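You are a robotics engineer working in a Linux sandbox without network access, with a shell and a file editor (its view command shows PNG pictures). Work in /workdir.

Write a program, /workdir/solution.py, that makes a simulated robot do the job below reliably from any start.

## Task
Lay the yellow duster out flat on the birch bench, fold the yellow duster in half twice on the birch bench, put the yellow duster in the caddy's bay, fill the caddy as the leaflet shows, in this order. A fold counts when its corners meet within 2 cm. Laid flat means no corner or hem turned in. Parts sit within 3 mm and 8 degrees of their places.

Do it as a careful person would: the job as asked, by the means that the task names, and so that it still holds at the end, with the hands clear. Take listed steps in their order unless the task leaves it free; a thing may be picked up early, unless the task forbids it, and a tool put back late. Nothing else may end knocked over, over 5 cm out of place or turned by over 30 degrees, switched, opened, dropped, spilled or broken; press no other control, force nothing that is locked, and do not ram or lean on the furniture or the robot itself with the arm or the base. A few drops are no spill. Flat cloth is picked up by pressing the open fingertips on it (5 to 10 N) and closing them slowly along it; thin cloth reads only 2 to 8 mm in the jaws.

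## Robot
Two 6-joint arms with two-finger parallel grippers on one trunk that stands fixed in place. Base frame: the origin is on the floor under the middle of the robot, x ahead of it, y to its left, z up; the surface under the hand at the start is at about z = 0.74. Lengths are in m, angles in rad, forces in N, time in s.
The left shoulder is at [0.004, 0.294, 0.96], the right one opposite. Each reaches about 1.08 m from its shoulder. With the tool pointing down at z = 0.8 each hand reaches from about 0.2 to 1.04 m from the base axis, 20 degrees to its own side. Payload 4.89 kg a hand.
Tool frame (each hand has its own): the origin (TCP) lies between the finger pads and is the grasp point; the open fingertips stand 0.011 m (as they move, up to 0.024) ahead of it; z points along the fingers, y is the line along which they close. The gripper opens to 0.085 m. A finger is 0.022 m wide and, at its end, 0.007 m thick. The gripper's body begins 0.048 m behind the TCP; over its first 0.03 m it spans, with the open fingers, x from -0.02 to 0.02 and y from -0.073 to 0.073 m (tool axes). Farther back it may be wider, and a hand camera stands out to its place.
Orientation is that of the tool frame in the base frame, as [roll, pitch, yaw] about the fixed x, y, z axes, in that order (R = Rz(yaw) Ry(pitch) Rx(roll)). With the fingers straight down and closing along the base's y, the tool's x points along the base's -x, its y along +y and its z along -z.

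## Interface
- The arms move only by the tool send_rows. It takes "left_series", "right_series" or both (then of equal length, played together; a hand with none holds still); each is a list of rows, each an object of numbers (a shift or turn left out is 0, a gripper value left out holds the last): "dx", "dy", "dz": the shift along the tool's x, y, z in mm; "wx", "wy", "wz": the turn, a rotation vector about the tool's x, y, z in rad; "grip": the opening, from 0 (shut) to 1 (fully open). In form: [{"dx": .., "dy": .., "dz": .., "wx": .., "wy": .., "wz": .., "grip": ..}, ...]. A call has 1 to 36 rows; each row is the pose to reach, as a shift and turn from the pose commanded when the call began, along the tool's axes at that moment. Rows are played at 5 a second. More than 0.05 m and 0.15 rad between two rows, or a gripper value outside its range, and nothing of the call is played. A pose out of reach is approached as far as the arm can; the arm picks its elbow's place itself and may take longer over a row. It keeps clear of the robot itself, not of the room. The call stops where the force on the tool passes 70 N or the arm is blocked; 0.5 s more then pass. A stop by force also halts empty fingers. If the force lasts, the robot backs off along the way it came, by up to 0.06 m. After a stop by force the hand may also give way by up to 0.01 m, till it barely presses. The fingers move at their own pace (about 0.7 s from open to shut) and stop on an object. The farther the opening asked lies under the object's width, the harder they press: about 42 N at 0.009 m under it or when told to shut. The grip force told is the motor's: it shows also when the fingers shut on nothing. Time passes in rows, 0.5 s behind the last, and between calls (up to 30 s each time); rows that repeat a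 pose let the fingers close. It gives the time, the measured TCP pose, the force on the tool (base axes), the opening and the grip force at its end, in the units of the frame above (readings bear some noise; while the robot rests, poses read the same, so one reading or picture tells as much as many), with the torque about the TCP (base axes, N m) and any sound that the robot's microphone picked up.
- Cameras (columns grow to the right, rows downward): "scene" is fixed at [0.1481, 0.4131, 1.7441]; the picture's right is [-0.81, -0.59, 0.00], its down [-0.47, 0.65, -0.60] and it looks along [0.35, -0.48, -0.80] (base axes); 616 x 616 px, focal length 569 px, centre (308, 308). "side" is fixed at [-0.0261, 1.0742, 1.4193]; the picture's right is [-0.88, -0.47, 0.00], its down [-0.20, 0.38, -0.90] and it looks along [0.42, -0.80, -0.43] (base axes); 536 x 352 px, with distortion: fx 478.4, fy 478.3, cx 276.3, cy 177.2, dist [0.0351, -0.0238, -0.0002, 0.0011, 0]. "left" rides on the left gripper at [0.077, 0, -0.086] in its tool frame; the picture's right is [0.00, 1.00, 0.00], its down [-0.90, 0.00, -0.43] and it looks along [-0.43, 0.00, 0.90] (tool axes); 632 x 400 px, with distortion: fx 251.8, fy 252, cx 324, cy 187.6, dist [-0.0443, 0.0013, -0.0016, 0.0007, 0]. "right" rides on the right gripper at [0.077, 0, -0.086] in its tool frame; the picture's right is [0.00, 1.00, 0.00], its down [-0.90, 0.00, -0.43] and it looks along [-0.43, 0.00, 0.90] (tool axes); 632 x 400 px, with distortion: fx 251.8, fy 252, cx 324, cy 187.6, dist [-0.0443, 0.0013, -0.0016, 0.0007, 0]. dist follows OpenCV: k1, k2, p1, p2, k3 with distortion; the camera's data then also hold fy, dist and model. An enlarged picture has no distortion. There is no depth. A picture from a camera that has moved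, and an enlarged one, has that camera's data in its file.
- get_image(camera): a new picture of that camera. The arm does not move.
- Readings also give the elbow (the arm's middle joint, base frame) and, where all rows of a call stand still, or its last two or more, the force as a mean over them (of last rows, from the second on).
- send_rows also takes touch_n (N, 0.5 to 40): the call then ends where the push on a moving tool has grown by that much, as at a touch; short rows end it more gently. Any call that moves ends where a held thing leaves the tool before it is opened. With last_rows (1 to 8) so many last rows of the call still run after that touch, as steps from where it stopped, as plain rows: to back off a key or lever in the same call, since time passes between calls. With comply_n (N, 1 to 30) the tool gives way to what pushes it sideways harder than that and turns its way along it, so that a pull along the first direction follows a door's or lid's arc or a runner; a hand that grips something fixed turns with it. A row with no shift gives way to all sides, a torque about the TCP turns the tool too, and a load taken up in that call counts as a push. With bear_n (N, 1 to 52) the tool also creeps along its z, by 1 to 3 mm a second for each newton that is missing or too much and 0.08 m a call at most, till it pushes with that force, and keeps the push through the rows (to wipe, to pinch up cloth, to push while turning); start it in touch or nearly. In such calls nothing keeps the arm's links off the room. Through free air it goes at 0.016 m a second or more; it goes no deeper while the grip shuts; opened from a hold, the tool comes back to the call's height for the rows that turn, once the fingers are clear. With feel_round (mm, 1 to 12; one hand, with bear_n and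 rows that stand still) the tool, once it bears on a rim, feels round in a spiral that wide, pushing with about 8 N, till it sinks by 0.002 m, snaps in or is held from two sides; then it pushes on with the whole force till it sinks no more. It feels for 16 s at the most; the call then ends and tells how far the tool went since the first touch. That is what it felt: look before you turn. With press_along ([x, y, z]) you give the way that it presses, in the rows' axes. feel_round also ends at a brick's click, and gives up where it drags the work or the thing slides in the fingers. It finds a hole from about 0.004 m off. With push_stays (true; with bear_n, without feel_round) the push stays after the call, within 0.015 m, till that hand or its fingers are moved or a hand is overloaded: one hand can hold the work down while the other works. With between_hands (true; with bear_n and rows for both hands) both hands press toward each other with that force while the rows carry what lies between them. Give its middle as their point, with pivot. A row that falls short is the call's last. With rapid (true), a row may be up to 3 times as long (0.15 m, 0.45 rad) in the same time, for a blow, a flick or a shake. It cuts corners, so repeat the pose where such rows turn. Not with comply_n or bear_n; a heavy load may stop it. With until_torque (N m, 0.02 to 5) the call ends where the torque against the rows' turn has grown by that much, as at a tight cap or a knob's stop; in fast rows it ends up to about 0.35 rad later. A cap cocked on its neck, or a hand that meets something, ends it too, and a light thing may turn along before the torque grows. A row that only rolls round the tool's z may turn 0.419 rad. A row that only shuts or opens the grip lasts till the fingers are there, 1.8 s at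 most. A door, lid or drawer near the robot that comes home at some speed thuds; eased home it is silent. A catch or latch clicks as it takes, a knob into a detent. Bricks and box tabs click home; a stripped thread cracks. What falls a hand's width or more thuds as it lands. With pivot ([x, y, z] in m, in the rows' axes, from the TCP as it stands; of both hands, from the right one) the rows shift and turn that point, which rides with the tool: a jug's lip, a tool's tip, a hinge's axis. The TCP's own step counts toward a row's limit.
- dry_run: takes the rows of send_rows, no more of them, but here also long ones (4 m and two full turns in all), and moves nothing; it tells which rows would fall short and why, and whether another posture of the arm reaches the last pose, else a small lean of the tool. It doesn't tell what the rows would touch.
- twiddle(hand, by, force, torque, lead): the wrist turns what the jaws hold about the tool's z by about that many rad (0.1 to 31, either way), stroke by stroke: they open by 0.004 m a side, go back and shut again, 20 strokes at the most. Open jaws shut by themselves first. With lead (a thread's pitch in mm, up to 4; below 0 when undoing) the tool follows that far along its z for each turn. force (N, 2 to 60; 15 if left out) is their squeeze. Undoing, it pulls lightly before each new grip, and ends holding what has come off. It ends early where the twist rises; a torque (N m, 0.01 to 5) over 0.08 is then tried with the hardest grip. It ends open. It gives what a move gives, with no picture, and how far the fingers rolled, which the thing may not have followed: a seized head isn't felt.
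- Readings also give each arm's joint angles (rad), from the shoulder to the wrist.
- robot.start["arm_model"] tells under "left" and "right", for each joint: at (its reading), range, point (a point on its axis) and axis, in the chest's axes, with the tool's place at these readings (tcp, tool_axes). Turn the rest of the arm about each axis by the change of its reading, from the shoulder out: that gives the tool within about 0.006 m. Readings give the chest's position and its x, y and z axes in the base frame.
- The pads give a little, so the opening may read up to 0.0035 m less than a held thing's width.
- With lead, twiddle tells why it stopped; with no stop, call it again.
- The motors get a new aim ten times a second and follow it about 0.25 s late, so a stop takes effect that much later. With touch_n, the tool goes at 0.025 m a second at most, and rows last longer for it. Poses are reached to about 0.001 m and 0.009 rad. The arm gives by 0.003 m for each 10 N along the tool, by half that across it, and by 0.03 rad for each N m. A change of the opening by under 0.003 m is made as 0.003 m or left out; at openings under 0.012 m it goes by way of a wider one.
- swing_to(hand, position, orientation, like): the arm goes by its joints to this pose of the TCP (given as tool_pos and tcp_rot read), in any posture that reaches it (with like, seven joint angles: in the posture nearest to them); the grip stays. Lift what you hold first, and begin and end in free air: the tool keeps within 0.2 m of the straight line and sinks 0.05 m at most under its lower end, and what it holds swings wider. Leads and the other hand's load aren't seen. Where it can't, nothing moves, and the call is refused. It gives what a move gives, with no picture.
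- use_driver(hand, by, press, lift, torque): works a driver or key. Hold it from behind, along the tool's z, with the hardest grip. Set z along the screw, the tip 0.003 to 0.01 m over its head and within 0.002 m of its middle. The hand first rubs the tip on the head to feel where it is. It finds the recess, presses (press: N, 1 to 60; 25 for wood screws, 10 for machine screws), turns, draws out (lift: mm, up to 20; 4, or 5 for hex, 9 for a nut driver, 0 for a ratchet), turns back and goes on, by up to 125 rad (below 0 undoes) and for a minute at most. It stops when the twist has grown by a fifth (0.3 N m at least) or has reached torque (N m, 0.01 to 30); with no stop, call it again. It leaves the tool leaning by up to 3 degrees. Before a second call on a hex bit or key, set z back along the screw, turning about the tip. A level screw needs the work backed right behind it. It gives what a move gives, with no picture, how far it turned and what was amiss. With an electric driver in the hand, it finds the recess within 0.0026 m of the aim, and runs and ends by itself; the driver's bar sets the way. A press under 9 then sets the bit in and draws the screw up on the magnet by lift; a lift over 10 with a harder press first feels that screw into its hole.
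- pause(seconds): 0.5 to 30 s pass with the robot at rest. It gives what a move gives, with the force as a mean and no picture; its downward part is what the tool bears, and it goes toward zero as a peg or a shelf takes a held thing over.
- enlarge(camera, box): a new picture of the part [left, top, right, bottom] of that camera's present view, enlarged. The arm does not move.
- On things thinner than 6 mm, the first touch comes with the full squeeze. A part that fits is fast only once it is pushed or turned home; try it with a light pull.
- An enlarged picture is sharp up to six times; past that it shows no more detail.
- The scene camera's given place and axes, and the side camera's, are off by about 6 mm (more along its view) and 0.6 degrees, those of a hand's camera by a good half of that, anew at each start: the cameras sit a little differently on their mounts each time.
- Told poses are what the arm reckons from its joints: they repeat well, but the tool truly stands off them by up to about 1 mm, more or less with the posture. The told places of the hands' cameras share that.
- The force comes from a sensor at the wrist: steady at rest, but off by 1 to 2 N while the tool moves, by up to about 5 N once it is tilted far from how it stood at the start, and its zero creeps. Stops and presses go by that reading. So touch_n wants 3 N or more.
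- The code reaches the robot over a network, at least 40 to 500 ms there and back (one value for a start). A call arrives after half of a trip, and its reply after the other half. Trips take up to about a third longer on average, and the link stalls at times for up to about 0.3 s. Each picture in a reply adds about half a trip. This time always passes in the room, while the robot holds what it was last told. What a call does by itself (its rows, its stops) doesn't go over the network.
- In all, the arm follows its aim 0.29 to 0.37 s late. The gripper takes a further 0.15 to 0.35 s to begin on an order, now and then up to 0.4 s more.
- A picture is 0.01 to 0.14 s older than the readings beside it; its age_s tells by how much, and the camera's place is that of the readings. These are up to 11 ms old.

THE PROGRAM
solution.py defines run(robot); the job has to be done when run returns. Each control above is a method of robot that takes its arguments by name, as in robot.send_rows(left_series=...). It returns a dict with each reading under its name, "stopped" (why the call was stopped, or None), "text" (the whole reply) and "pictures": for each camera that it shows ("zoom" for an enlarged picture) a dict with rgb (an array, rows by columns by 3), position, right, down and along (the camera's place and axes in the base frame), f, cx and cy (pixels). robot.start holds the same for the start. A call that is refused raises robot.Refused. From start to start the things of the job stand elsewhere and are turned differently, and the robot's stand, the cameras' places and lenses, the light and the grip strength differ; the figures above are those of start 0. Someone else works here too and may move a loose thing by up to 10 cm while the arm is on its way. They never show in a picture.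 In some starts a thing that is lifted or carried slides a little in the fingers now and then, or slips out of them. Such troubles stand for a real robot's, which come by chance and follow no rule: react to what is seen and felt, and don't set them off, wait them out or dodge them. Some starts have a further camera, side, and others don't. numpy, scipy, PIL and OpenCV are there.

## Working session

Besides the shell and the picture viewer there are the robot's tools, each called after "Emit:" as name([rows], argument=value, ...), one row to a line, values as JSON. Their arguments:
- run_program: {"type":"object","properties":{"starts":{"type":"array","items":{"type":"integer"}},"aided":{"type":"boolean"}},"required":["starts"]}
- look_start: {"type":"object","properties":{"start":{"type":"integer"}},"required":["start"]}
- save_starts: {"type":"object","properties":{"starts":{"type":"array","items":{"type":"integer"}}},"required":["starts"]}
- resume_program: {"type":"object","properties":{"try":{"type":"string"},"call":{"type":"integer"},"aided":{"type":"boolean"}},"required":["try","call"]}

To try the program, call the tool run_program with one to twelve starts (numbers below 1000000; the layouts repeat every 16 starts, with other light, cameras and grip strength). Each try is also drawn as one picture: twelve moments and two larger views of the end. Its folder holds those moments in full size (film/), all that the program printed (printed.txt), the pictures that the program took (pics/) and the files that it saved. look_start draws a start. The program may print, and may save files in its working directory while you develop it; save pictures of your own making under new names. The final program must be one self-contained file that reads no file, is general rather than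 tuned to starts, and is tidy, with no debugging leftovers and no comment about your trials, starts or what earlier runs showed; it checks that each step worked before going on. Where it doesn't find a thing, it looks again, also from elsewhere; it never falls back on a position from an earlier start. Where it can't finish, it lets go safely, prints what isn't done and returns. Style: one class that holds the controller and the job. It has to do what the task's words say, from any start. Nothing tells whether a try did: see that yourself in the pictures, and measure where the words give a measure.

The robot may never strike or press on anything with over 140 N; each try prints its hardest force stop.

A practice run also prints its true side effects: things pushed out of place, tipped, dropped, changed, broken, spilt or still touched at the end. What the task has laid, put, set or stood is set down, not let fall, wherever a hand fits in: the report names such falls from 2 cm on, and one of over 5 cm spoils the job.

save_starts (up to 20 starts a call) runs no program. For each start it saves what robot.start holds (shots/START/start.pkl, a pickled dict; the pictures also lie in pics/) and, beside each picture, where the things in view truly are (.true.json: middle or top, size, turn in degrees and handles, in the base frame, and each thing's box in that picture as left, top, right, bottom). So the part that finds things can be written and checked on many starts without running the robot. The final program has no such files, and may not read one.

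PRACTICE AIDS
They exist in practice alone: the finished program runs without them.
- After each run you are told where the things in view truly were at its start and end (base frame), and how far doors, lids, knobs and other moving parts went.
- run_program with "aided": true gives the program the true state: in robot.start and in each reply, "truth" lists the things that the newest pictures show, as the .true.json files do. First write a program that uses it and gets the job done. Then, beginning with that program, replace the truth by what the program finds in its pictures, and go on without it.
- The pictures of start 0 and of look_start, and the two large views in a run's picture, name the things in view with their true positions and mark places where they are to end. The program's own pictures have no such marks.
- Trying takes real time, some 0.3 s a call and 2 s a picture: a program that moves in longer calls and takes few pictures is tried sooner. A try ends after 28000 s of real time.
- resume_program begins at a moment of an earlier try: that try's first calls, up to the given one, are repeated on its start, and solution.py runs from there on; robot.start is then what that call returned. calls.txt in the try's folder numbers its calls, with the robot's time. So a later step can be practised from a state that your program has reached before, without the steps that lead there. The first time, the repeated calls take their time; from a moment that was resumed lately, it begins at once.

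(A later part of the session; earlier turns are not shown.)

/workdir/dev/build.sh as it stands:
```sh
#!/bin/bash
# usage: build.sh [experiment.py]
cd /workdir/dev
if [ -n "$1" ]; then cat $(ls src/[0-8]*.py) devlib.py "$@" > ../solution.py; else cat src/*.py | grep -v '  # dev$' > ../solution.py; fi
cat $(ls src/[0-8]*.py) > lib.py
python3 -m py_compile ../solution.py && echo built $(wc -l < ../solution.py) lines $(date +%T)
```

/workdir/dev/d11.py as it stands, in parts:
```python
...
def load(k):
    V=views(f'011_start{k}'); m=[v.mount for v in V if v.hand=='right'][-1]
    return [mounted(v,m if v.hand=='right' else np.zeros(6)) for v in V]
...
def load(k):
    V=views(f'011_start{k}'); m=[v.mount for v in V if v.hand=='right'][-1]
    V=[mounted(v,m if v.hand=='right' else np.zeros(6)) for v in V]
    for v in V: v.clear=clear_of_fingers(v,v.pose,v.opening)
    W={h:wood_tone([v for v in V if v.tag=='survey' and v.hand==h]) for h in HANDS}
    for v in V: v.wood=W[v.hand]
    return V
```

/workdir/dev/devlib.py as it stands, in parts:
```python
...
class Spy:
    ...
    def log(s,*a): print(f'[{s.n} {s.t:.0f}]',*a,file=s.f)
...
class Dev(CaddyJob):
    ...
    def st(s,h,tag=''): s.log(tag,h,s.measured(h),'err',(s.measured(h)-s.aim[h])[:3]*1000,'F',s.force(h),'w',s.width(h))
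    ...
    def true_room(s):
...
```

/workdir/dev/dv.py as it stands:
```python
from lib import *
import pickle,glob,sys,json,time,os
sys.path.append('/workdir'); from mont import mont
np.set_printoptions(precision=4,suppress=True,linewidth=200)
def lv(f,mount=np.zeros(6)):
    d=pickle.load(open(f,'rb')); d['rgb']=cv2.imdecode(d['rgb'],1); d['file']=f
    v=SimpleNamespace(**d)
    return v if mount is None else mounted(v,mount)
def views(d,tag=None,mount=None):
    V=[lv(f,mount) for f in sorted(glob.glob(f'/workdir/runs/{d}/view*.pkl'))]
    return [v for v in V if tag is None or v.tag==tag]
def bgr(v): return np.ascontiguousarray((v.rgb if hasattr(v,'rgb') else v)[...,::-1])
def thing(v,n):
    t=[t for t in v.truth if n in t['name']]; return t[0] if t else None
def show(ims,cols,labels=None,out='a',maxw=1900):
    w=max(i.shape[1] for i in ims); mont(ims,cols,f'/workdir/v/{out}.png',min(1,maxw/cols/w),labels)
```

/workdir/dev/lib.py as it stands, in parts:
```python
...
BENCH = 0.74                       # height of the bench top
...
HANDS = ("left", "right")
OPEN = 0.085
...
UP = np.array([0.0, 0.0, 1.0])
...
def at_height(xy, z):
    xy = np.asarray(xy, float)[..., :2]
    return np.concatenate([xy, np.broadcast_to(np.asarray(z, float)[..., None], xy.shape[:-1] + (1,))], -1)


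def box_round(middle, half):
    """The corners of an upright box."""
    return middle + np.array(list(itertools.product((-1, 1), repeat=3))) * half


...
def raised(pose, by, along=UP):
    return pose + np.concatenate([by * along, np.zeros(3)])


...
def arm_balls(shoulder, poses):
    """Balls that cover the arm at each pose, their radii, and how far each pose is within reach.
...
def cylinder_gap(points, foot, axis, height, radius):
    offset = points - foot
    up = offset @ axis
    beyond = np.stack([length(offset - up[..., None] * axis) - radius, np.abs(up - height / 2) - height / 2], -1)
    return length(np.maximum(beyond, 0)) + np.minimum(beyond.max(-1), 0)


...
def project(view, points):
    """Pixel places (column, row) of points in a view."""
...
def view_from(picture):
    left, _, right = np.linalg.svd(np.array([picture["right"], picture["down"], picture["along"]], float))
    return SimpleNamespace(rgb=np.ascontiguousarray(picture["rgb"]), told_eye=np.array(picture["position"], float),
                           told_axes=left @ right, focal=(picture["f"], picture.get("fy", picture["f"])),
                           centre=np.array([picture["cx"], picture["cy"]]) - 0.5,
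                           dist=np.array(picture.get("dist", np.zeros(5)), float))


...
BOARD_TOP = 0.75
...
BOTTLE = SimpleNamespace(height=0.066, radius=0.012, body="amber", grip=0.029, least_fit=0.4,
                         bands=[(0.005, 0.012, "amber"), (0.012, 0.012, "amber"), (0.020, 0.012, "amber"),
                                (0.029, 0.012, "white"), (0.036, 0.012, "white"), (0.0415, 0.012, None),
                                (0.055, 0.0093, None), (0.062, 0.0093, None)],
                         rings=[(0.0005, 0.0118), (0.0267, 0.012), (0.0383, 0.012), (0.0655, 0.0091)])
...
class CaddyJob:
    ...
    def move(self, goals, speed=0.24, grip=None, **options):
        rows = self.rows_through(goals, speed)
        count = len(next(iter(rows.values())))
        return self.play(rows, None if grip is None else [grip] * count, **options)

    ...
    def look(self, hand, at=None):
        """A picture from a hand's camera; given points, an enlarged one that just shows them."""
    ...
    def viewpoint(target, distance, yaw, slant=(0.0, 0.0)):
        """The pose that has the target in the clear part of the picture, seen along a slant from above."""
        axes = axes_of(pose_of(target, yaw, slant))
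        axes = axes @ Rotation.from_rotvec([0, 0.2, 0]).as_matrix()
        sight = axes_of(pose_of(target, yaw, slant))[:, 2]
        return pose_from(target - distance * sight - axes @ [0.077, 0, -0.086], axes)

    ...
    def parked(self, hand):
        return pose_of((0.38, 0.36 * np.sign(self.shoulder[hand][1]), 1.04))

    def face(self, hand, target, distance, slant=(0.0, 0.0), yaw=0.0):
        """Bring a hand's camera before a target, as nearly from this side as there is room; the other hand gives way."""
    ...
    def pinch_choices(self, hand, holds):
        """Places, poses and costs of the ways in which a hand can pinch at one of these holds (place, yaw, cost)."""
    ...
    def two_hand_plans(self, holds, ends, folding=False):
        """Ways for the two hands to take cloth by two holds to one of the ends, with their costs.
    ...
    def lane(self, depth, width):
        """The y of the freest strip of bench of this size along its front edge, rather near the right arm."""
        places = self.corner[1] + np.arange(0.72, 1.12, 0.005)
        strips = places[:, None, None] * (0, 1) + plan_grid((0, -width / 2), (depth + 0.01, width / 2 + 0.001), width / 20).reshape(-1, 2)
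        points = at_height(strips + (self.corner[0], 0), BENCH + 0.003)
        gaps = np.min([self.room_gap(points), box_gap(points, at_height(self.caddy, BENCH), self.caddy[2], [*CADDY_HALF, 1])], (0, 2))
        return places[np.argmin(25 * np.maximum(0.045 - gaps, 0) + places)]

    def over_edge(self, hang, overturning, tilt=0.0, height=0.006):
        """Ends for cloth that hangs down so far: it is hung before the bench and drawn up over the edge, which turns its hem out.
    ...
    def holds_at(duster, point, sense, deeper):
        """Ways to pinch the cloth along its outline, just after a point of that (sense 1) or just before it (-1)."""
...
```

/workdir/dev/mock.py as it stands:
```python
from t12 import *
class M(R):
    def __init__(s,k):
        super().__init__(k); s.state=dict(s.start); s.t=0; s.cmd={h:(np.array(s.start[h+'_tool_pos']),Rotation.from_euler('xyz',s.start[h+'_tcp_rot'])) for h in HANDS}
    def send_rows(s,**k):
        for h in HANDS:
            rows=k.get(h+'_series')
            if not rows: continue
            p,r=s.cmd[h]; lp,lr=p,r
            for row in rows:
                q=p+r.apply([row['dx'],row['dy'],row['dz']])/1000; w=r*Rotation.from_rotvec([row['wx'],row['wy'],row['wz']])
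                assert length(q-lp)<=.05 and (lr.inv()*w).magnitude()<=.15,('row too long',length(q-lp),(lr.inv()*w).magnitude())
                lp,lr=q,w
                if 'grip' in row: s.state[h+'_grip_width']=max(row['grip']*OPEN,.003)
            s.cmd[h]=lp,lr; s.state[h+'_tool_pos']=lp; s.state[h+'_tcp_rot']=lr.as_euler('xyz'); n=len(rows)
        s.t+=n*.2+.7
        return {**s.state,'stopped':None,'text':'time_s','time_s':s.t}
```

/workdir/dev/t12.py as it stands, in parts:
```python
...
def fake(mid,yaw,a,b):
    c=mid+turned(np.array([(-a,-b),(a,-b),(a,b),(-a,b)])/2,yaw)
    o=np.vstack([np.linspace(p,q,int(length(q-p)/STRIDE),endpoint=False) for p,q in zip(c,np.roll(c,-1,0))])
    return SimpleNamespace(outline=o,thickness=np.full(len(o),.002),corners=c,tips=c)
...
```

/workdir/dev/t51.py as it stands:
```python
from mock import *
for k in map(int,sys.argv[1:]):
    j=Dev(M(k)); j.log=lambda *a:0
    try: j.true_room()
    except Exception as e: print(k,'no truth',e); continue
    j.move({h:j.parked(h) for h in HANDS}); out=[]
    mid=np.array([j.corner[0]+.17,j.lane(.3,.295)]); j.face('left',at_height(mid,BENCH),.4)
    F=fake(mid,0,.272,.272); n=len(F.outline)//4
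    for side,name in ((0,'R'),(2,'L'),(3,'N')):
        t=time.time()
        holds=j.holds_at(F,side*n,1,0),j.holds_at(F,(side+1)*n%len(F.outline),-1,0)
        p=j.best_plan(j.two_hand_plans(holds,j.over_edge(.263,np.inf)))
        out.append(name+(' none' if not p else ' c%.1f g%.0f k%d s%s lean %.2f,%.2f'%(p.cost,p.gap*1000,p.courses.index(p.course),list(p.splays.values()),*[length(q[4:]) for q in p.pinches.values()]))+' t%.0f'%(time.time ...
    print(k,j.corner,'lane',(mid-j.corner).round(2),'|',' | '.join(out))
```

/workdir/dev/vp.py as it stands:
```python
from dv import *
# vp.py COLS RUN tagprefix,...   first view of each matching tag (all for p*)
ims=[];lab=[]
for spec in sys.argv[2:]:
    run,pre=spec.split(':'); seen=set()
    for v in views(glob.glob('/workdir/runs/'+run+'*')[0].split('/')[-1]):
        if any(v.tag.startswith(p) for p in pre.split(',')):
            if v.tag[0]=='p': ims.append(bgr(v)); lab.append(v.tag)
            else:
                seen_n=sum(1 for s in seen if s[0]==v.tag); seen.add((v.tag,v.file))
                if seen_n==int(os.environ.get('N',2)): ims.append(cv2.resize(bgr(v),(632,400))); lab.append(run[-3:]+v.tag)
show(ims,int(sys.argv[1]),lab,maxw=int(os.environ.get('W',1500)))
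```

```bash
cd /workdir/dev; pkill -f t51.py; cat > t52.py <<'E'
from mock import *
for k in map(int,sys.argv[1:]):
    j=Dev(M(k)); j.log=lambda *a:0
    j.true_room(); j.move({h:j.parked(h) for h in HANDS})
    mid=np.array([j.corner[0]+.17,j.lane(.3,.295)]); j.face('left',at_height(mid,BENCH),.4)
    F=fake(mid,0,.272,.272); n=len(F.outline)//4; side=2
    holds=j.holds_at(F,side*n,1,0),j.holds_at(F,(side+1)*n%len(F.outline),-1,0)
    for hand,h in (('left',holds[1]),('right',holds[0])):
        pl,po,co=j.pinch_choices(hand,h); o=np.argsort(co)[:3]; print(k,hand,len(po),[(round(co[i],2),po[i].round(2).tolist()) for i in o][::2])
    P=sorted(j.two_hand_plans(holds,j.over_edge(.263,np.inf)),key=lambda p:p.cost)
    print(len(P),[(round(p.cost,1),round(p.gap,3)) for p in P[:30:6]]); 
    if P: print(P[0].pinches)
E
timeout 100 python3 t52.py 8 9 10 12 14
```

```text
8 left 162 [(np.float64(0.0), [0.39, 0.4, 0.77, -1.57, 0.0, -0.0]), (np.float64(0.25), [0.39, 0.4, 0.77, -1.57, 0.0, -0.25])]
8 right 58 [(np.float64(0.45), [0.61, 0.4, 0.77, -1.57, -0.0, 0.45]), (np.float64(0.6), [0.61, 0.39, 0.77, -1.57, -0.0, 0.6])]
128 [(np.float64(0.4), np.float64(0.172)), (np.float64(0.8), np.float64(0.172)), (np.float64(0.9), np.float64(0.172)), (np.float64(1.1), np.float64(0.172)), (np.float64(1.2), np.float64(0.172))]
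{'left': array([0.394 , 0.399 , 0.7676, 1.5708, 0.    , 0.    ]), 'right': array([0.606 , 0.3952, 0.7702, 1.5708, 0.    , 0.45  ])}
9 left 162 [(np.float64(0.0), [0.44, 0.4, 0.77, -1.57, 0.0, -0.0]), (np.float64(0.25), [0.44, 0.4, 0.77, -1.57, 0.0, -0.25])]
9 right 36 [(np.float64(0.6), [0.66, 0.4, 0.77, -1.57, -0.0, 0.6]), (np.float64(0.75), [0.66, 0.39, 0.77, -1.57, -0.0, 0.75])]
128 [(np.float64(0.6), np.float64(0.172)), (np.float64(1.0), np.float64(0.172)), (np.float64(1.0), np.float64(0.172)), (np.float64(1.2), np.float64(0.172)), (np.float64(1.4), np.float64(0.172))]
{'left': array([0.444 , 0.404 , 0.7676, 1.5708, 0.    , 0.    ]), 'right': array([0.656 , 0.3972, 0.7699, 1.5708, 0.    , 0.6   ])}
10 left 128 [(np.float64(0.25), [0.34, 0.44, 0.77, -1.57, 0.0, -0.25]), (np.float64(0.45), [0.34, 0.45, 0.77, -1.57, 0.0, -0.45])]
10 right 54 [(np.float64(0.45), [0.56, 0.44, 0.77, -1.57, -0.0, 0.45]), (np.float64(0.6), [0.56, 0.44, 0.77, -1.57, -0.0, 0.6])]
128 [(np.float64(0.7), np.float64(0.172)), (np.float64(1.0), np.float64(0.172)), (np.float64(1.1), np.float64(0.172)), (np.float64(1.3), np.float64(0.172)), (np.float64(1.4), np.float64(0.172))]
{'left': array([ 0.344 ,  0.4436,  0.7697,  1.5708, -0.    , -0.25  ]), 'right': array([0.556 , 0.4402, 0.7702, 1.5708, 0.    , 0.45  ])}
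12 left 162 [(np.float64(0.0), [0.44, 0.42, 0.77, -1.57, 0.0, -0.0]), (np.float64(0.25), [0.44, 0.42, 0.77, -1.57, 0.0, -0.25])]
12 right 28 [(np.float64(0.75), [0.66, 0.41, 0.77, -1.57, -0.0, 0.75]), (np.float64(1.4), [0.65, 0.4, 0.77, -1.97, 0.23, 0.55])]
128 [(np.float64(0.7), np.float64(0.172)), (np.float64(1.2), np.float64(0.172)), (np.float64(1.4), np.float64(0.172)), (np.float64(1.5), np.float64(0.172)), (np.float64(1.6), np.float64(0.175))]
{'left': array([0.444 , 0.419 , 0.7676, 1.5708, 0.    , 0.    ]), 'right': array([0.656 , 0.4096, 0.7691, 1.5708, 0.    , 0.75  ])}
14 left 162 [(np.float64(0.0), [0.44, 0.36, 0.77, -1.57, 0.0, -0.0]), (np.float64(0.25), [0.44, 0.36, 0.77, -1.57, 0.0, -0.25])]
14 right 58 [(np.float64(0.45), [0.66, 0.36, 0.77, -1.57, -0.0, 0.45]), (np.float64(0.6), [0.66, 0.35, 0.77, -1.57, -0.0, 0.6])]
128 [(np.float64(0.4), np.float64(0.172)), (np.float64(0.8), np.float64(0.172)), (np.float64(0.9), np.float64(0.172)), (np.float64(1.1), np.float64(0.172)), (np.float64(1.2), np.float64(0.172))]
{'left': array([0.444 , 0.359 , 0.7676, 1.5708, 0.    , 0.    ]), 'right': array([0.656 , 0.3552, 0.7702, 1.5708, 0.    , 0.45  ])}
```

```bash
cd /workdir/dev; N=3 W=1900 timeout 120 python3 vp.py 4 050_start125:it8,it9,it10,it11 050_start126:it8 050_start127:it7,plaid,it8,it9,it10 050_start130:it8,it12
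```

```text
(no output)
```

View /workdir/v/a.png

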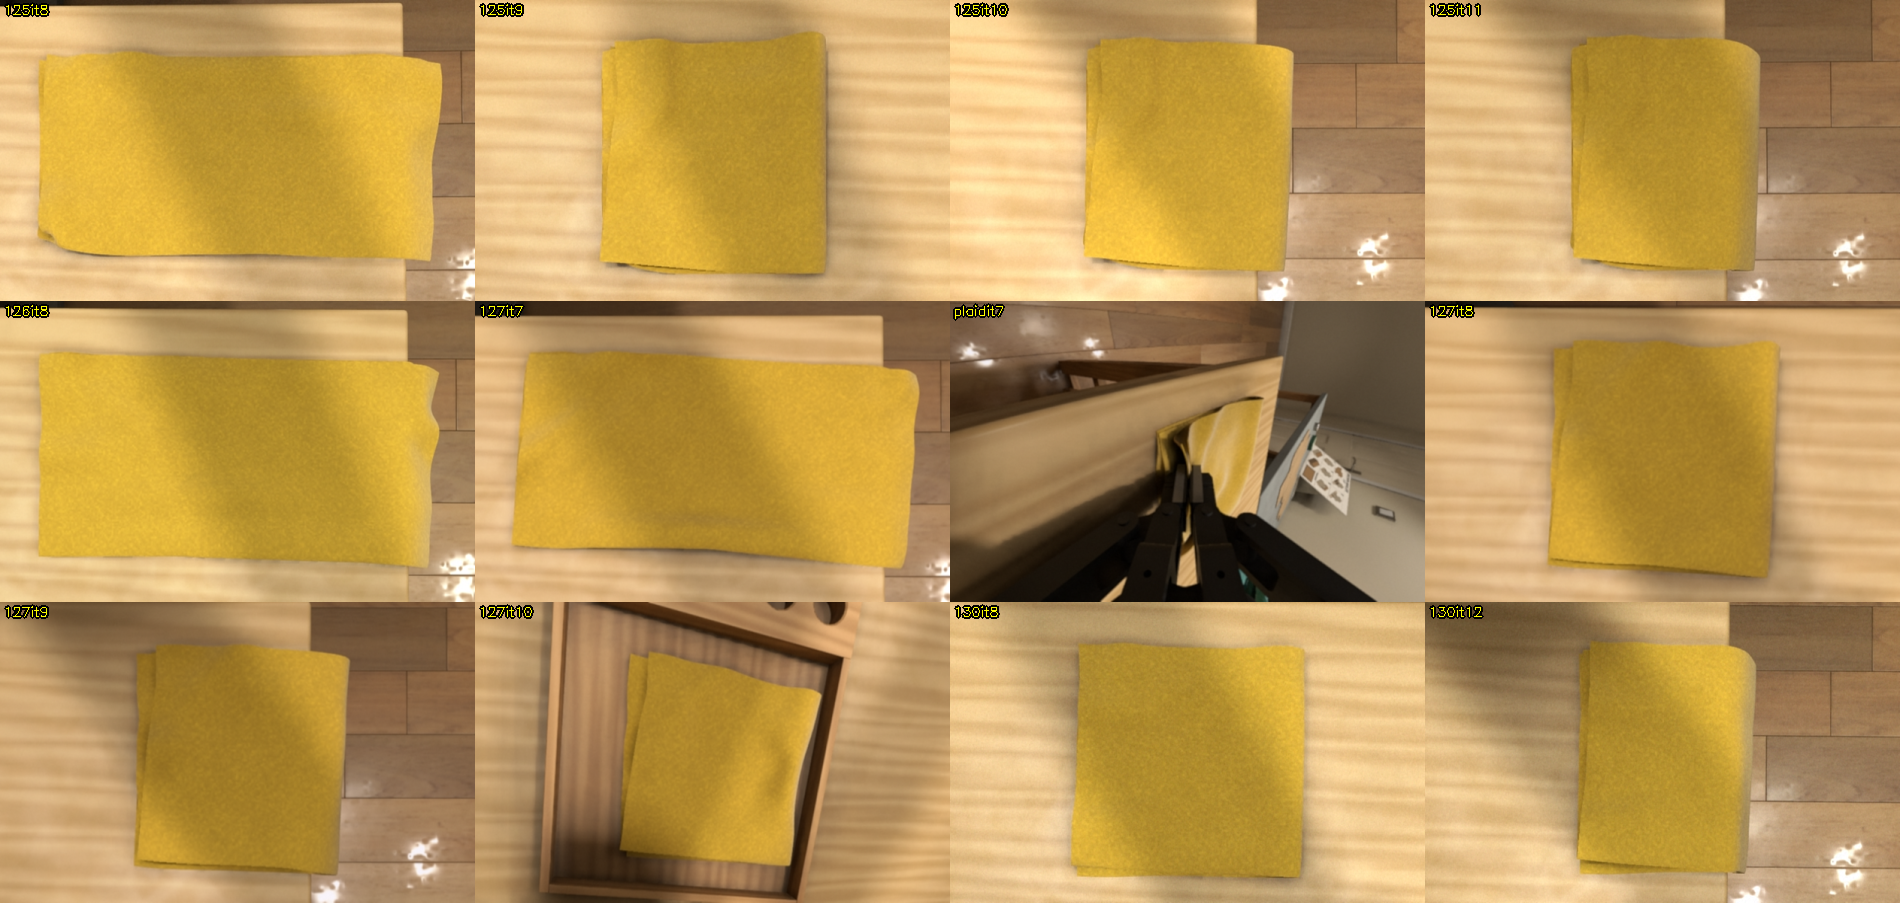

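```bash
cd /workdir/runs; sed -n '76,92p' 050_start130/log.txt | cut -c1-260; sed -n '316,324p' 050_start130/calls.txt | cut -c1-200; grep -B4 -A6 "missed a part" 050_start126/log.txt | cut -c1-250; for s in 124 126 130 135; do grep -E "sockets|\] end" 050_start$s/log.txt | tail -n 2 | cut -c1-330; grep -c felt 050_start$s/log.txt; done
```

```text
[302 676] in [ 0.2497 -0.0438  2.901 ] right [ 0.4076  0.0868  0.803   1.6966 -0.0004 -0.0001] err [0. 0. 0.] F [0.  0.8 1.8] w 0.0237
[303 680] felt {} [0.6497 0.4562 2.801 ] right [ 0.408   0.0873  0.8029  1.6966 -0.0016 -0.0002] err [0. 0. 0.] F [-1.  -1.  10.4] w 0.0237
[304 683] felt {} [0.2497 0.5562 2.501 ] right [0.4076 0.0874 0.8026 1.6956 0.0016 0.0002] err [0. 0. 0.] F [ 0.6 -0.3  9.9] w 0.0237
[307 692] OFF 0.004627455264503457
[311 697] sockets [0.55]
[315 703] inspect True cher 0.77 e-0.1,0.7,0.0 t90/90 [ 0.6119 -0.1858  0.752 ]
[315 703] turn up True [ 0.645  -0.1863  0.7675 -0.0164 -0.6999  0.0114] [ 0.6705 -0.1662  0.7731 -0.5236  0.7541 -0.4354]
[318 714] gripped right [ 0.6448 -0.1863  0.768  -0.0194 -0.6999  0.0131] err [-0.1846  0.0166  0.4569] F [ 1.3 -0.9 -1.3] w 0.0237
[321 723]    ! send_rows ['the right forearm leant on something, up to 52 N', 'hardest press of base, trunk or arm so far: 52 N']
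[321 723] set down right [ 0.6719 -0.1657  0.7731 -0.5313  0.7652 -0.4348] err [1.3607 0.5284 6.0082] F [ 1.5  1.4 -0.6] w 0.0237
[322 725]    ! send_rows ['the right forearm leant on something, up to 53 N', 'hardest press of base, trunk or arm so far: 52 N']
[323 726]    ! send_rows ['the right forearm leant on something, up to 50 N', 'hardest press of base, trunk or arm so far: 52 N']
[324 731]    ! send_rows ['hardest press of base, trunk or arm so far: 52 N']
[326 734]    ! send_rows ['hardest press of base, trunk or arm so far: 52 N']
[328 737]    ! send_rows ['hardest press of base, trunk or arm so far: 52 N']
[329 737] inspect True cher 0.51 e-0.5,-0.3,0.0 t0/0 [ 0.6865 -0.1743  0.74  ]
[330 740]    ! send_rows ['hardest press of base, trunk or arm so far: 52 N']
316 710.2 s send_rows
317 712.8 s send_rows
318 714.5 s send_rows
319 715.7 s send_rows
320 720.7 s send_rows
321 723.4 s send_rows
322 725.0 s send_rows
323 726.5 s send_rows
324 731.1 s send_rows
[400 914] set down right [ 0.8068 -0.3802  0.7706  0.5263  0.7534  0.4391] err [0. 0. 0.] F [-2.6 -0.5  2.3] w 0.0384
[408 927] inspect True gilt 0.49 e-0.5,-0.5,0.5 t0/0 [ 0.8135 -0.3765  0.74  ]
[411 935] gripped right [ 0.8135 -0.3765  0.7897  0.2616  0.0006  0.0018] err [ 0.0471  0.021  -0.0946] F [0.3 0.1 0.3] w 0.0
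[411 935] missed right [ 0.8135 -0.3765  0.7897  0.2616  0.0006  0.0018] err [ 0.0471  0.021  -0.0946] F [0.3 0.1 0.3] w 0.0
[413 938] TROUBLE the hand missed a part
[420 949] parts 0 [ 0.573 -0.319  0.   ] gilt 0.38 e-1.2,-0.9,0.5 t0/0 | brus 0.50 e-0.5,-0.5,0.5 t1/0 | brus 0.44 e-1.0,-0.6,0.5 t2/0
[426 960] inspect True gilt 0.49 e-0.0,-0.8,0.5 t0/0 [ 0.763  -0.3918  0.74  ]
[429 968] gripped right [ 0.7637 -0.3914  0.7895  0.2616 -0.0004  0.0015] err [ 0.7248  0.3995 -0.2946] F [0.5 0.1 0.7] w 0.0384
[432 974] hover 0.02 [3, 4, 5, 7] [ 0.6003 -0.0624  4.7154]
[433 975] over right [ 0.4778 -0.1099  0.825   1.5726  0.0066  0.004 ] err [0.1796 0.0182 0.5004] F [0.2 0.2 0. ] w 0.0384
[434 979] in [-0.2204 -0.5818  0.0004] right [ 0.4774 -0.1105  0.7965  1.5726 -0.0036 -0.002 ] err [0. 0. 0.] F [0.8 0.3 0.7] w 0.0384
[430 1112] sockets [0.56 0.64 0.69 0.73 0.77 0.72 0.76 0.75 0.38 0.68]
[430 1112] end pine 0.59 e-0.0,0.6,0.0 t0/0 | cher 0.64 e0.2,0.7,0.0 t0/0 | maho 0.56 e-0.6,0.8,0.0 t0/0 | waln 0.58 e-1.3,-0.0,0.0 t0/0 | ebon 0.43 e-1.1,1.1,0.0 t0/0 | whit 0.49 e-0.4,-0.0,0.5 t0/0 | dark 0.40 e-0.3,1.1,0.5 t0/0 | gilt 0.57 e-0.2,0.3,0.5 t0/0 | brus 0.47 e0.3,0.6,0.5 t0/0 | brus 0.51 e0.1,0.6,0.5 t0/0
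3
[480 1080] sockets [0.55 0.64 0.67 0.73 0.73 0.71 0.74 0.74 0.34 0.6 ]
[480 1080] end pine 0.55 e-0.1,-0.5,0.0 t0/0 | cher 0.69 e-1.0,-0.5,0.0 t0/0 | maho 0.62 e0.1,-0.5,0.0 t0/0 | waln 0.50 e-0.8,-0.5,0.0 t0/0 | ebon 0.56 e-0.6,-0.5,0.0 t0/0 | whit 0.44 e-0.0,-0.7,0.5 t0/0 | dark 0.45 e0.1,-0.7,0.5 t0/0 | gilt 0.49 e0.3,0.3,0.5 t0/0 | brus 0.45 e-0.1,0.1,0.5 t0/0 | brus 0.48 e-0.6,0.5,0.5 t0/0
0
[517 1128] sockets [0.55 0.64 0.69 0.72 0.75 0.72 0.71 0.72 0.35 0.65]
[517 1128] end pine 0.49 e-1.7,-0.5,0.0 t0/0 | cher 0.51 e-1.0,0.8,0.0 t0/0 | maho 0.65 e-0.3,1.1,0.0 t0/0 | waln 0.45 e-1.5,0.4,0.0 t0/0 | ebon 0.57 e-0.8,0.7,0.0 t0/0 | whit 0.53 e-0.7,0.4,0.5 t0/0 | dark 0.50 e-0.7,0.8,0.5 t0/0 | gilt 0.61 e-0.8,0.2,0.5 t0/0 | brus 0.48 e-1.5,-0.1,0.5 t0/0 | brus 0.51 e0.1,0.7,0.5 t0/0
3
[471 1165] sockets [0.58 0.67 0.69 0.57 0.59 0.77 0.57 0.77 0.77 0.57]
[471 1165] end pine 0.48 e-0.3,0.4,0.0 t0/0 | cher 0.58 e0.3,0.3,0.0 t0/0 | maho 0.65 e-0.1,0.2,0.0 t0/0 | waln 0.39 e0.4,1.1,0.0 t0/0 | ebon 0.52 e1.0,0.0,0.0 t0/0 | whit 0.58 e-0.5,-0.2,0.5 t0/0 | dark 0.48 e-0.3,-0.3,0.5 t0/0 | gilt 0.49 e-0.0,-0.5,0.5 t0/0 | brus 0.46 e-0.1,0.1,0.5 t0/0 | brus 0.49 e0.6,0.3,0.5 t0/0
1
```

```bash
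cd /workdir/dev; cat > t53.py <<'E'
from mock import *
j=Dev(M(130)); j.true_room()
pose=np.array([0.6719,-0.1657,0.7731,-0.5313,0.7652,-0.4348])
c,r,w=arm_balls(j.shoulder['right'],pose[None]); c=c[0]
for name,xy,h,rad in (('maho',(0.5,-0.176),0.81,.012),('ebony',(0.427,-0.267),.81,.012),('gilt',(0.513,-0.24),.79,.019),('clear',(.353,-.224),.79,.019),('pine',(.408,.088),.81,.012)):
    g=cylinder_gap(c,np.array([*xy,.74]),UP,h-.74,rad)-r; k=g.argmin(); print(name,round(g[k],4),k,c[k].round(3))
print(c[14:29].round(3), (c[:,2]-r).min())
print(BOTTLE.height,BOARD_TOP)
E
timeout 60 python3 t53.py
```

```text
maho 0.0212 26 [ 0.465 -0.174  0.869]
ebony 0.0429 24 [ 0.495 -0.241  0.869]
gilt 0.0369 24 [ 0.495 -0.241  0.869]
clear 0.0877 29 [ 0.421 -0.113  0.857]
pine 0.1517 28 [ 0.436 -0.107  0.869]
[[ 0.355 -0.281  1.233]
 [ 0.369 -0.275  1.193]
 [ 0.384 -0.268  1.152]
 [ 0.399 -0.262  1.112]
 [ 0.414 -0.255  1.071]
 [ 0.428 -0.249  1.031]
 [ 0.443 -0.242  0.99 ]
 [ 0.458 -0.236  0.95 ]
 [ 0.472 -0.229  0.909]
 [ 0.487 -0.223  0.869]
 [ 0.495 -0.241  0.869]
 [ 0.48  -0.207  0.869]
 [ 0.465 -0.174  0.869]
 [ 0.45  -0.14   0.869]
 [ 0.436 -0.107  0.869]] 0.8152582926046795
0.066 0.75
```

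```bash
cd /workdir/runs; grep -E "inspect|parts [0-9]" 050_start130/log.txt | cut -c1-150; cd ../dev; python3 - <<'E'
from dv import *
V=views('050_start130')
for v in V:
    if 311<=v.call<=335: 
        print(v.call,v.tag,[(t['name'][:6],t['centre'],t.get('tilt')) for t in v.truth if 'maho' in t['name'] or 'ebony' in t['name']], v.pose.round(3))
s=pickle.load(open('/workdir/runs/050_start130/start.pkl','rb')); print(s['chest position'], s['arm_model']['right']['point'][:3], pickle.load(open('/workdir/shots/2/start.pkl','rb'))['chest position'])
E
```

```text
[29 59] parts 0 [ 0.476  -0.267   0.0262] pine 0.61 e-0.6,0.7,-0.7 t87/90 | cher 0.70 e-0.4,2.7,-0.9 t89/90 | maho 0.41 e-0.6,1.5,0.0 t0/0 | waln 0.55
[268 591] inspect True pine 0.65 e-0.4,0.2,0.0 t90/90 [ 0.3396 -0.2827  0.752 ]
[280 623] inspect True pine 0.65 e0.1,0.1,0.0 t90/90 [ 0.3545 -0.4744  0.752 ]
[294 656] inspect True pine 0.49 e-0.7,0.5,0.0 t0/0 [ 0.4143 -0.4145  0.74  ]
[315 703] inspect True cher 0.77 e-0.1,0.7,0.0 t90/90 [ 0.6119 -0.1858  0.752 ]
[329 737] inspect True cher 0.51 e-0.5,-0.3,0.0 t0/0 [ 0.6865 -0.1743  0.74  ]
[349 776] inspect True maho 0.65 e-0.1,0.3,0.0 t0/0 [ 0.4999 -0.1757  0.75  ]
[367 815] inspect True waln 0.62 e-0.3,-0.1,0.0 t90/90 [ 0.6107 -0.3427  0.752 ]
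[381 845] inspect True waln 0.45 e-0.4,0.4,0.0 t0/0 [ 0.6846 -0.3846  0.74  ]
[403 889] inspect True ebon 0.57 e-0.1,0.2,0.0 t0/0 [ 0.4269 -0.2668  0.75  ]
[423 930] inspect True whit 0.53 e0.1,0.4,0.5 t0/0 [ 0.3531 -0.2236  0.75  ]
[443 969] inspect True dark 0.50 e0.1,0.3,0.5 t0/0 [ 0.4851 -0.3387  0.75  ]
[463 1008] inspect True gilt 0.61 e-0.2,0.7,0.5 t0/0 [ 0.5128 -0.2393  0.75  ]
[481 1043] inspect True brus 0.48 e0.5,-0.1,0.5 t1/0 [ 0.5799 -0.3021  0.75  ]
[499 1087] inspect True brus 0.51 e0.1,-0.1,0.5 t1/0 [ 0.5794 -0.2381  0.75  ]
311 pine [('mahoga', [0.5, -0.176, 0.783], 0), ('ebony ', [0.427, -0.267, 0.783], 0)] [ 0.506 -0.015  0.954  0.009 -0.564  0.101]
313 cherry [('mahoga', [0.5, -0.176, 0.783], 0), ('ebony ', [0.427, -0.267, 0.783], 0)] [ 0.648 -0.128  0.933 -0.03   0.096 -0.301]
315 cherry [('mahoga', [0.5, -0.176, 0.783], 0), ('ebony ', [0.427, -0.267, 0.783], 0)] [ 0.754 -0.151  0.904 -0.023 -0.503 -0.198]
325 cherry [('mahoga', [0.5, -0.176, 0.783], 0), ('ebony ', [0.427, -0.267, 0.783], 0)] [ 0.688 -0.118  0.955 -0.031  0.101 -0.297]
327 cherry [('mahoga', [0.5, -0.176, 0.783], 0), ('ebony ', [0.427, -0.267, 0.783], 0)] [ 0.778 -0.139  0.935 -0.02  -0.398 -0.196]
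329 cherry [('mahoga', [0.5, -0.176, 0.783], 0), ('ebony ', [0.427, -0.267, 0.783], 0)] [ 0.745 -0.175  0.897 -0.002 -0.196  0.002]
335 cherry [('mahoga', [0.5, -0.176, 0.783], 0), ('ebony ', [0.427, -0.267, 0.783], 0)] [ 0.412  0.051  0.841  1.695 -0.001  0.004]
[0.0001, 0.0001, 0.96] [[0.06, -0.42, 0.0], [0.0883, -0.2849, 0.0], [0.0883, -0.2849, 0.0]] [0.0001, -0.0001, 0.96]
```

```bash
cd /workdir/dev; cat > e22.py <<'E'
def run(robot):
    j=Dev(robot); j.true_room()
    pose=np.array([0.6705,-0.1662,0.7731,-0.5236,0.7541,-0.4354])
    j.move({'left':j.parked('left'),'right':raised(pose,0.12)},grip=0.024)
    for up in (0.03,0.02,0.01,0.005,0,-0.006):
        j.move({'right':raised(pose,up)},0.05); j.st('right',str(up))
    j.log(j.reading['right_joint angles'],j.reading['right_elbow'])
    for c in ('scene','side'):
        if c in robot.start['pictures']:
            v=view_from(robot.start['pictures'][c]); p=project(v,np.array([[0.49,-0.19,0.84]]))[0]
            box=[int(p[0]-80),int(p[1]-70),int(p[0]+80),int(p[1]+70)]
            cv2.imwrite('z_%s.png'%c,robot.enlarge(camera=c,box=box)['pictures']['zoom']['rgb'][...,::-1])
    j.move({'left':j.viewpoint(np.array([0.49,-0.19,0.83]),0.35,-1.57,(0,-1.15))})
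    cv2.imwrite('z_left.png',j.look('left',box_round(np.array([0.49,-0.19,0.83]),0.1)).rgb[...,::-1])
E
./build.sh e22.py
```

```text
built 2066 lines 04:33:48
```

Emit:
run_program(starts=[130], aided=true)

```text
start 130: the program crashed; ended at 11 s after 7 calls; force stops 0; side effects: fc orange is still touched; picture: runs/051_start130/film.png
truly, at the start (base frame, m): yellow duster middle [0.564, 0.318, 0.753], its own corners [[0.543, 0.283, 0.741], [0.468, 0.325, 0.741], [0.623, 0.28, 0.764], [0.702, 0.315, 0.741]], 28% lying open; birch bench top [0.685, 0.07, 0.74], turned 90.0 degrees; caddy's bay top [0.538, 0.026, 0.747], turned -83.0 degrees; finishing caddy middle [0.471, 0.018, 0.754], turned -83.0 degrees; pine stain bottle middle [0.307, -0.283, 0.752], turned 90.0 degrees; cherry stain bottle middle [0.645, -0.187, 0.752], turned 89.0 degrees; mahogany stain bottle middle [0.5, -0.176, 0.783], turned -108.0 degrees; walnut stain bottle middle [0.643, -0.343, 0.752], turned 88.0 degrees; ebony stain bottle middle [0.427, -0.267, 0.783], turned 143.0 degrees; clear wax jar middle [0.353, -0.224, 0.772], turned -81.0 degrees; dark wax jar middle [0.485, -0.339, 0.772], turned -111.0 degrees; gilt cream jar middle [0.513, -0.24, 0.772], turned -21.0 degrees; stubby wax brush middle [0.58, -0.238, 0.81], turned -90.0 degrees; stubby wax brush middle [0.58, -0.302, 0.81], turned -90.0 degrees; caddy leaflet middle [0.812, 0.062, 0.873], turned -85.0 degrees; stain board middle [0.475, -0.27, 0.756], turned -90.0 degrees
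truly, at the end (base frame, m): yellow duster middle [0.564, 0.318, 0.753], its own corners [[0.543, 0.283, 0.741], [0.468, 0.325, 0.741], [0.623, 0.28, 0.764], [0.702, 0.315, 0.741]], 28% lying open; birch bench top [0.685, 0.07, 0.74], turned 90.0 degrees; caddy's bay top [0.538, 0.026, 0.747], turned -83.0 degrees; finishing caddy middle [0.471, 0.018, 0.754], turned -83.0 degrees; pine stain bottle middle [0.307, -0.283, 0.752], turned 90.0 degrees; cherry stain bottle middle [0.644, -0.186, 0.753], turned 84.0 degrees; mahogany stain bottle middle [0.5, -0.176, 0.783], turned -108.0 degrees; walnut stain bottle middle [0.643, -0.343, 0.752], turned 88.0 degrees; ebony stain bottle middle [0.427, -0.267, 0.783], turned 143.0 degrees; clear wax jar middle [0.353, -0.224, 0.772], turned -81.0 degrees; dark wax jar middle [0.485, -0.339, 0.772], turned -111.0 degrees; gilt cream jar middle [0.513, -0.24, 0.772], turned -21.0 degrees; stubby wax brush middle [0.58, -0.238, 0.81], turned -90.0 degrees; stubby wax brush middle [0.58, -0.302, 0.81], turned -90.0 degrees; stain board middle [0.475, -0.27, 0.756], turned -90.0 degrees; caddy leaflet middle [0.812, 0.062, 0.873], turned -85.0 degrees
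Traceback (most recent call last):
  File "solution.py", line 2062, in run
    v=view_from(robot.start['pictures'][c]); p=project(v,np.array([[0.49,-0.19,0.84]]))[0]
                                               ~~~~~~~^^^^^^^^^^^^^^^^^^^^^^^^^^^^^^^^^
  File "solution.py", line 190, in project
    local = (np.asarray(points, float) - view.eye) @ view.axes.T
                                         ^^^^^^^^
AttributeError: 'types.SimpleNamespace' object has no attribute 'eye'
```

```bash
cd /workdir/runs/051_start130; cut -c1-200 log.txt; ls; python3 -c "
import cv2,glob,numpy as np
I=[cv2.imread(f) for f in sorted(glob.glob('z_*.png'))]
I=[cv2.resize(i,(int(i.shape[1]*480/i.shape[0]),480)) for i in I]
cv2.imwrite('/workdir/v/a.png',np.hstack(I))"
```

```text
[2 6] 0.03 right [ 0.6704 -0.1669  0.8029 -0.5243  0.7499 -0.4351] err [-0.1 -0.7 -0.2] F [ 1.3  1.5 -0.9] w 0.0237
[3 7] 0.02 right [ 0.6701 -0.1671  0.7932 -0.5233  0.7479 -0.4345] err [-0.4 -0.9  0.1] F [1.7 1.1 0.2] w 0.0237
[4 8] 0.01 right [ 0.6703 -0.1668  0.7833 -0.5243  0.7499 -0.4351] err [-0.2 -0.6  0.2] F [2.  1.3 0.8] w 0.0237
[5 9] 0.005 right [ 0.6702 -0.1666  0.7823 -0.5242  0.7563 -0.442 ] err [-0.3 -0.4  4.2] F [1.2 1.2 9.6] w 0.0239
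[6 10] 0 right [ 0.6701 -0.1663  0.782  -0.5236  0.7609 -0.4482] err [-0.4 -0.1  8.9] F [ 0.1  0.  20.1] w 0.0244
[7 11] -0.006 right [ 0.6701 -0.1663  0.7816 -0.5276  0.7655 -0.4581] err [-0.4 -0.1 14.5] F [-1.8  1.1 32.7] w 0.0244
[7 11] [0.424, 0.859, 0.0, 1.89, 3.367, 2.264, 0.723] [0.3498, -0.281, 1.237]
calls.txt
film
film.png
log.txt
pics
printed.txt
solution.py
start.pkl
Traceback (most recent call last):
  File "<string>", line 5, in <module>
    cv2.imwrite('/workdir/v/a.png',np.hstack(I))
                                   ~~~~~~~~~^^^
    return _nx.concatenate(arrs, 1, dtype=dtype, casting=casting)
           ~~~~~~~~~~~~~~~^^^^^^^^^^^^^^^^^^^^^^^^^^^^^^^^^^^^^^^
ValueError: need at least one array to concatenate
```

View /workdir/v/a.png

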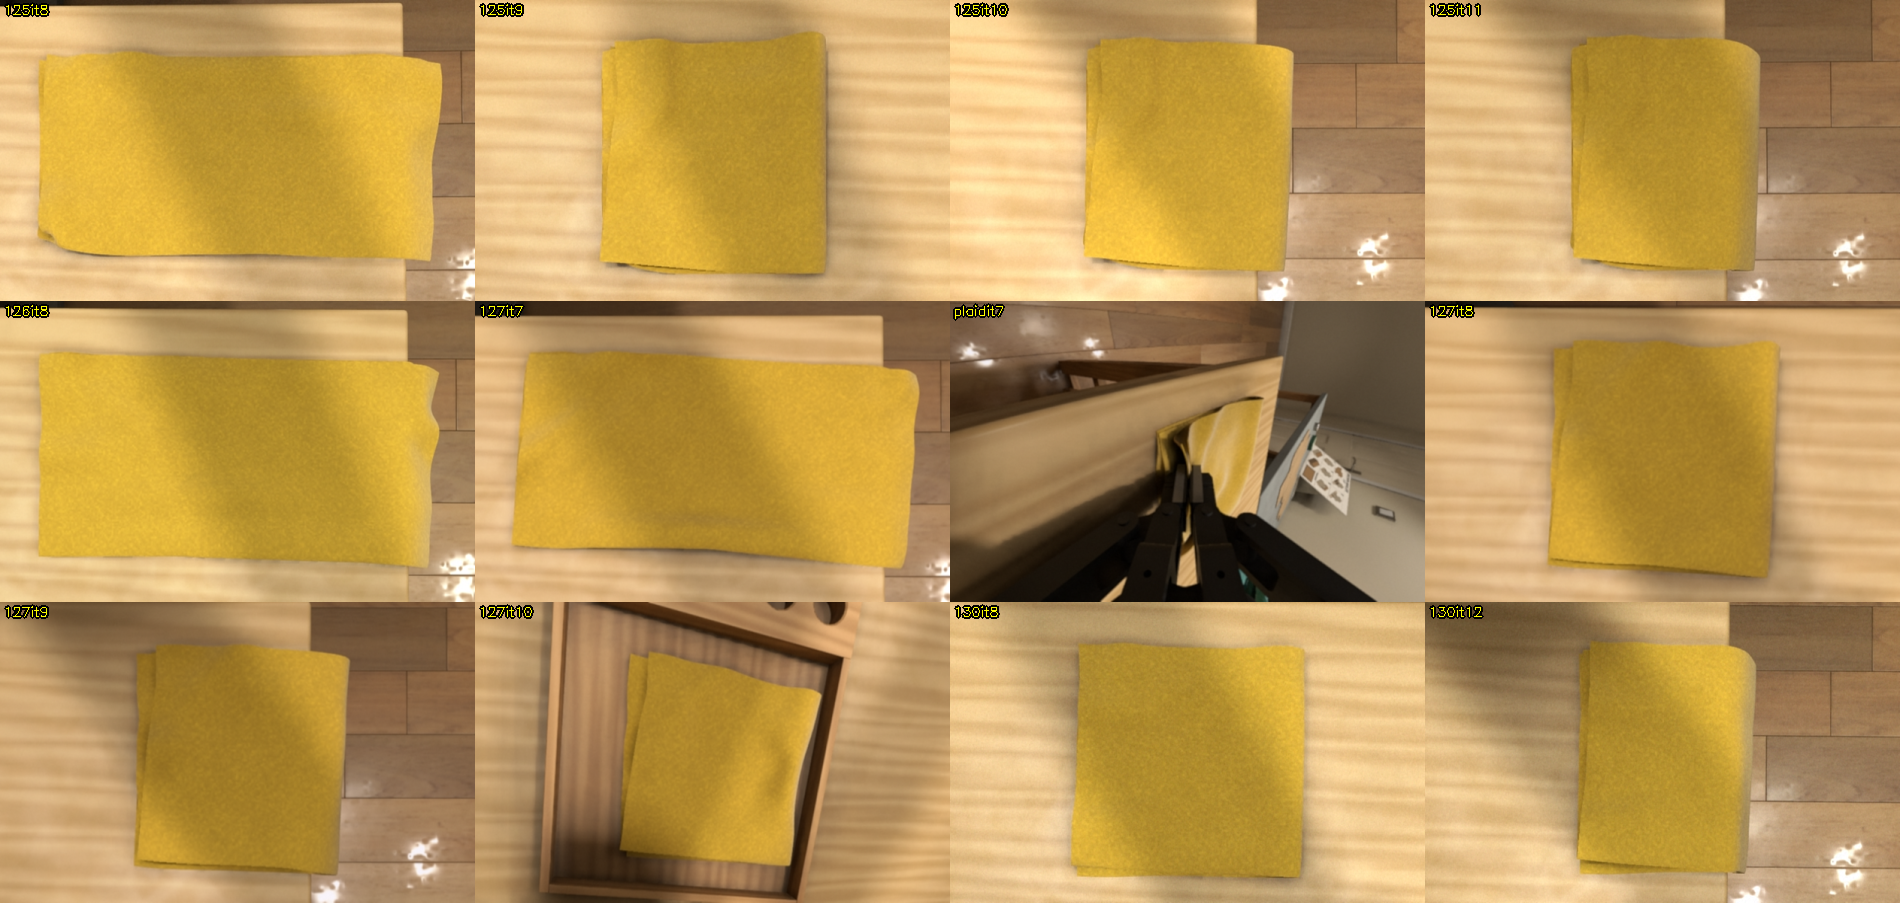

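```bash
cd /workdir/runs/051_start130; ls film; python3 -c "
import cv2,glob,numpy as np
F=sorted(glob.glob('film/*')); print([(f,cv2.imread(f).shape) for f in F[-3:]]); I=cv2.imread('film.png'); print(I.shape); cv2.imwrite('/workdir/v/a.png',I[I.shape[0]//2:])"
```

```text
00_0s.png
01_0s.png
02_6s.png
03_6s.png
04_6s.png
05_6s.png
06_11s.png
07_11s.png
08_11s.png
09_11s.png
10_11s.png
11_11s.png
[('film/09_11s.png', (400, 640, 3)), ('film/10_11s.png', (400, 640, 3)), ('film/11_11s.png', (400, 640, 3))]
(1000, 1280, 3)
```

View /workdir/v/a.png

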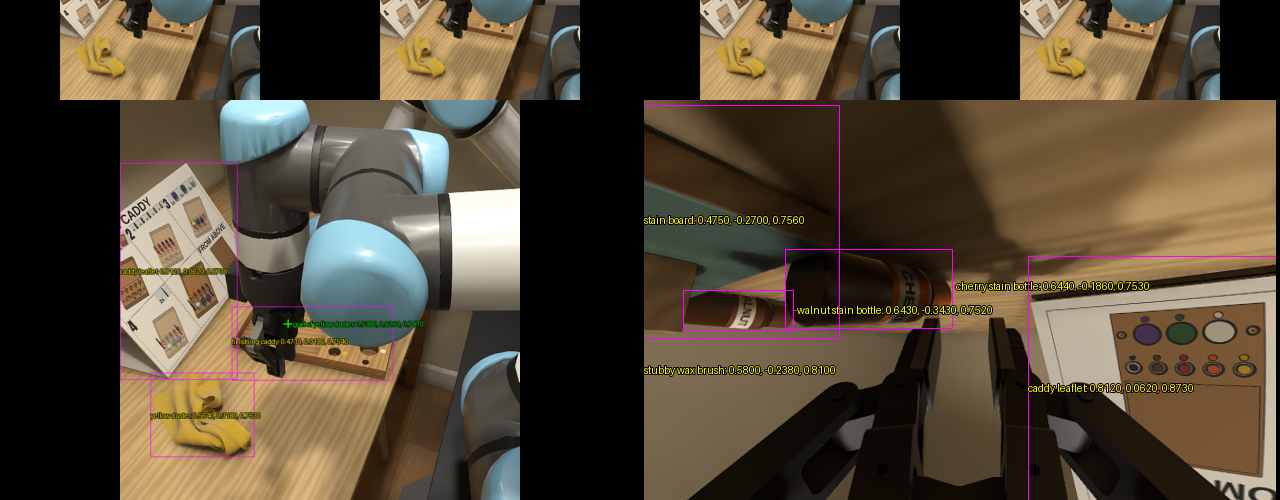

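```bash
cd /workdir/dev; cat > e22.py <<'E'
def run(robot):
    j=Dev(robot); j.true_room()
    pose=np.array([0.6705,-0.1662,0.7731,-0.5236,0.7541,-0.4354]); T=np.array([0.49,-0.19,0.83])
    j.move({'left':j.viewpoint(T,0.5,-1.57,(-0.25,-1.15)),'right':raised(pose,0.12)},grip=OPEN)
    for up in (0.02,0.01,0.005,0,-0.006):
        j.move({'right':raised(pose,up)},0.08); j.st('right',str(up))
    cv2.imwrite('z_left.png',j.look('left',box_round(T,0.11)).rgb[...,::-1])
    j.move({'left':j.viewpoint(T,0.5,-1.57,(0.2,-1.2))})
    cv2.imwrite('z_left2.png',j.look('left',box_round(T,0.11)).rgb[...,::-1])
E
./build.sh e22.py
```

```text
built 2061 lines 04:37:36
```

Emit:
run_program(starts=[130], aided=true)

```text
start 130: the program ran to its end; ended at 14 s after 9 calls; force stops 0; side effects: fc red is still touched; picture: runs/052_start130/film.png
truly, at the start (base frame, m): yellow duster middle [0.564, 0.318, 0.753], its own corners [[0.543, 0.283, 0.741], [0.468, 0.325, 0.741], [0.623, 0.28, 0.764], [0.702, 0.315, 0.741]], 28% lying open; birch bench top [0.685, 0.07, 0.74], turned 90.0 degrees; caddy's bay top [0.538, 0.026, 0.747], turned -83.0 degrees; finishing caddy middle [0.471, 0.018, 0.754], turned -83.0 degrees; pine stain bottle middle [0.307, -0.283, 0.752], turned 90.0 degrees; cherry stain bottle middle [0.645, -0.187, 0.752], turned 89.0 degrees; mahogany stain bottle middle [0.5, -0.176, 0.783], turned -108.0 degrees; walnut stain bottle middle [0.643, -0.343, 0.752], turned 88.0 degrees; ebony stain bottle middle [0.427, -0.267, 0.783], turned 143.0 degrees; clear wax jar middle [0.353, -0.224, 0.772], turned -81.0 degrees; dark wax jar middle [0.485, -0.339, 0.772], turned -111.0 degrees; gilt cream jar middle [0.513,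 -0.24, 0.772], turned -21.0 degrees; stubby wax brush middle [0.58, -0.238, 0.81], turned -90.0 degrees; stubby wax brush middle [0.58, -0.302, 0.81], turned -90.0 degrees; caddy leaflet middle [0.812, 0.062, 0.873], turned -85.0 degrees; stain board middle [0.475, -0.27, 0.756], turned -90.0 degrees
truly, at the end (base frame, m): yellow duster middle [0.564, 0.318, 0.753], its own corners [[0.543, 0.283, 0.741], [0.468, 0.325, 0.741], [0.623, 0.28, 0.764], [0.702, 0.315, 0.741]], 28% lying open; birch bench top [0.685, 0.07, 0.74], turned 90.0 degrees; caddy's bay top [0.538, 0.026, 0.747], turned -83.0 degrees; finishing caddy middle [0.471, 0.018, 0.754], turned -83.0 degrees; pine stain bottle middle [0.307, -0.283, 0.752], turned 90.0 degrees; cherry stain bottle middle [0.645, -0.187, 0.752], turned 89.0 degrees; mahogany stain bottle middle [0.5, -0.175, 0.783], turned -107.0 degrees; walnut stain bottle middle [0.644, -0.343, 0.752], turned 88.0 degrees; ebony stain bottle middle [0.427, -0.267, 0.783], turned 143.0 degrees; clear wax jar middle [0.353, -0.224, 0.773], turned -81.0 degrees; dark wax jar middle [0.485, -0.339, 0.773], turned -111.0 degrees; gilt cream jar middle [0.513, -0.24, 0.773], turned -21.0 degrees; stubby wax brush middle [0.58, -0.237, 0.811], turned -90.0 degrees; stubby wax brush middle [0.58, -0.301, 0.811], turned -90.0 degrees; stain board middle [0.475, -0.27, 0.756], turned -90.0 degrees; caddy leaflet middle [0.812, 0.062, 0.873], turned -85.0 degrees
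```

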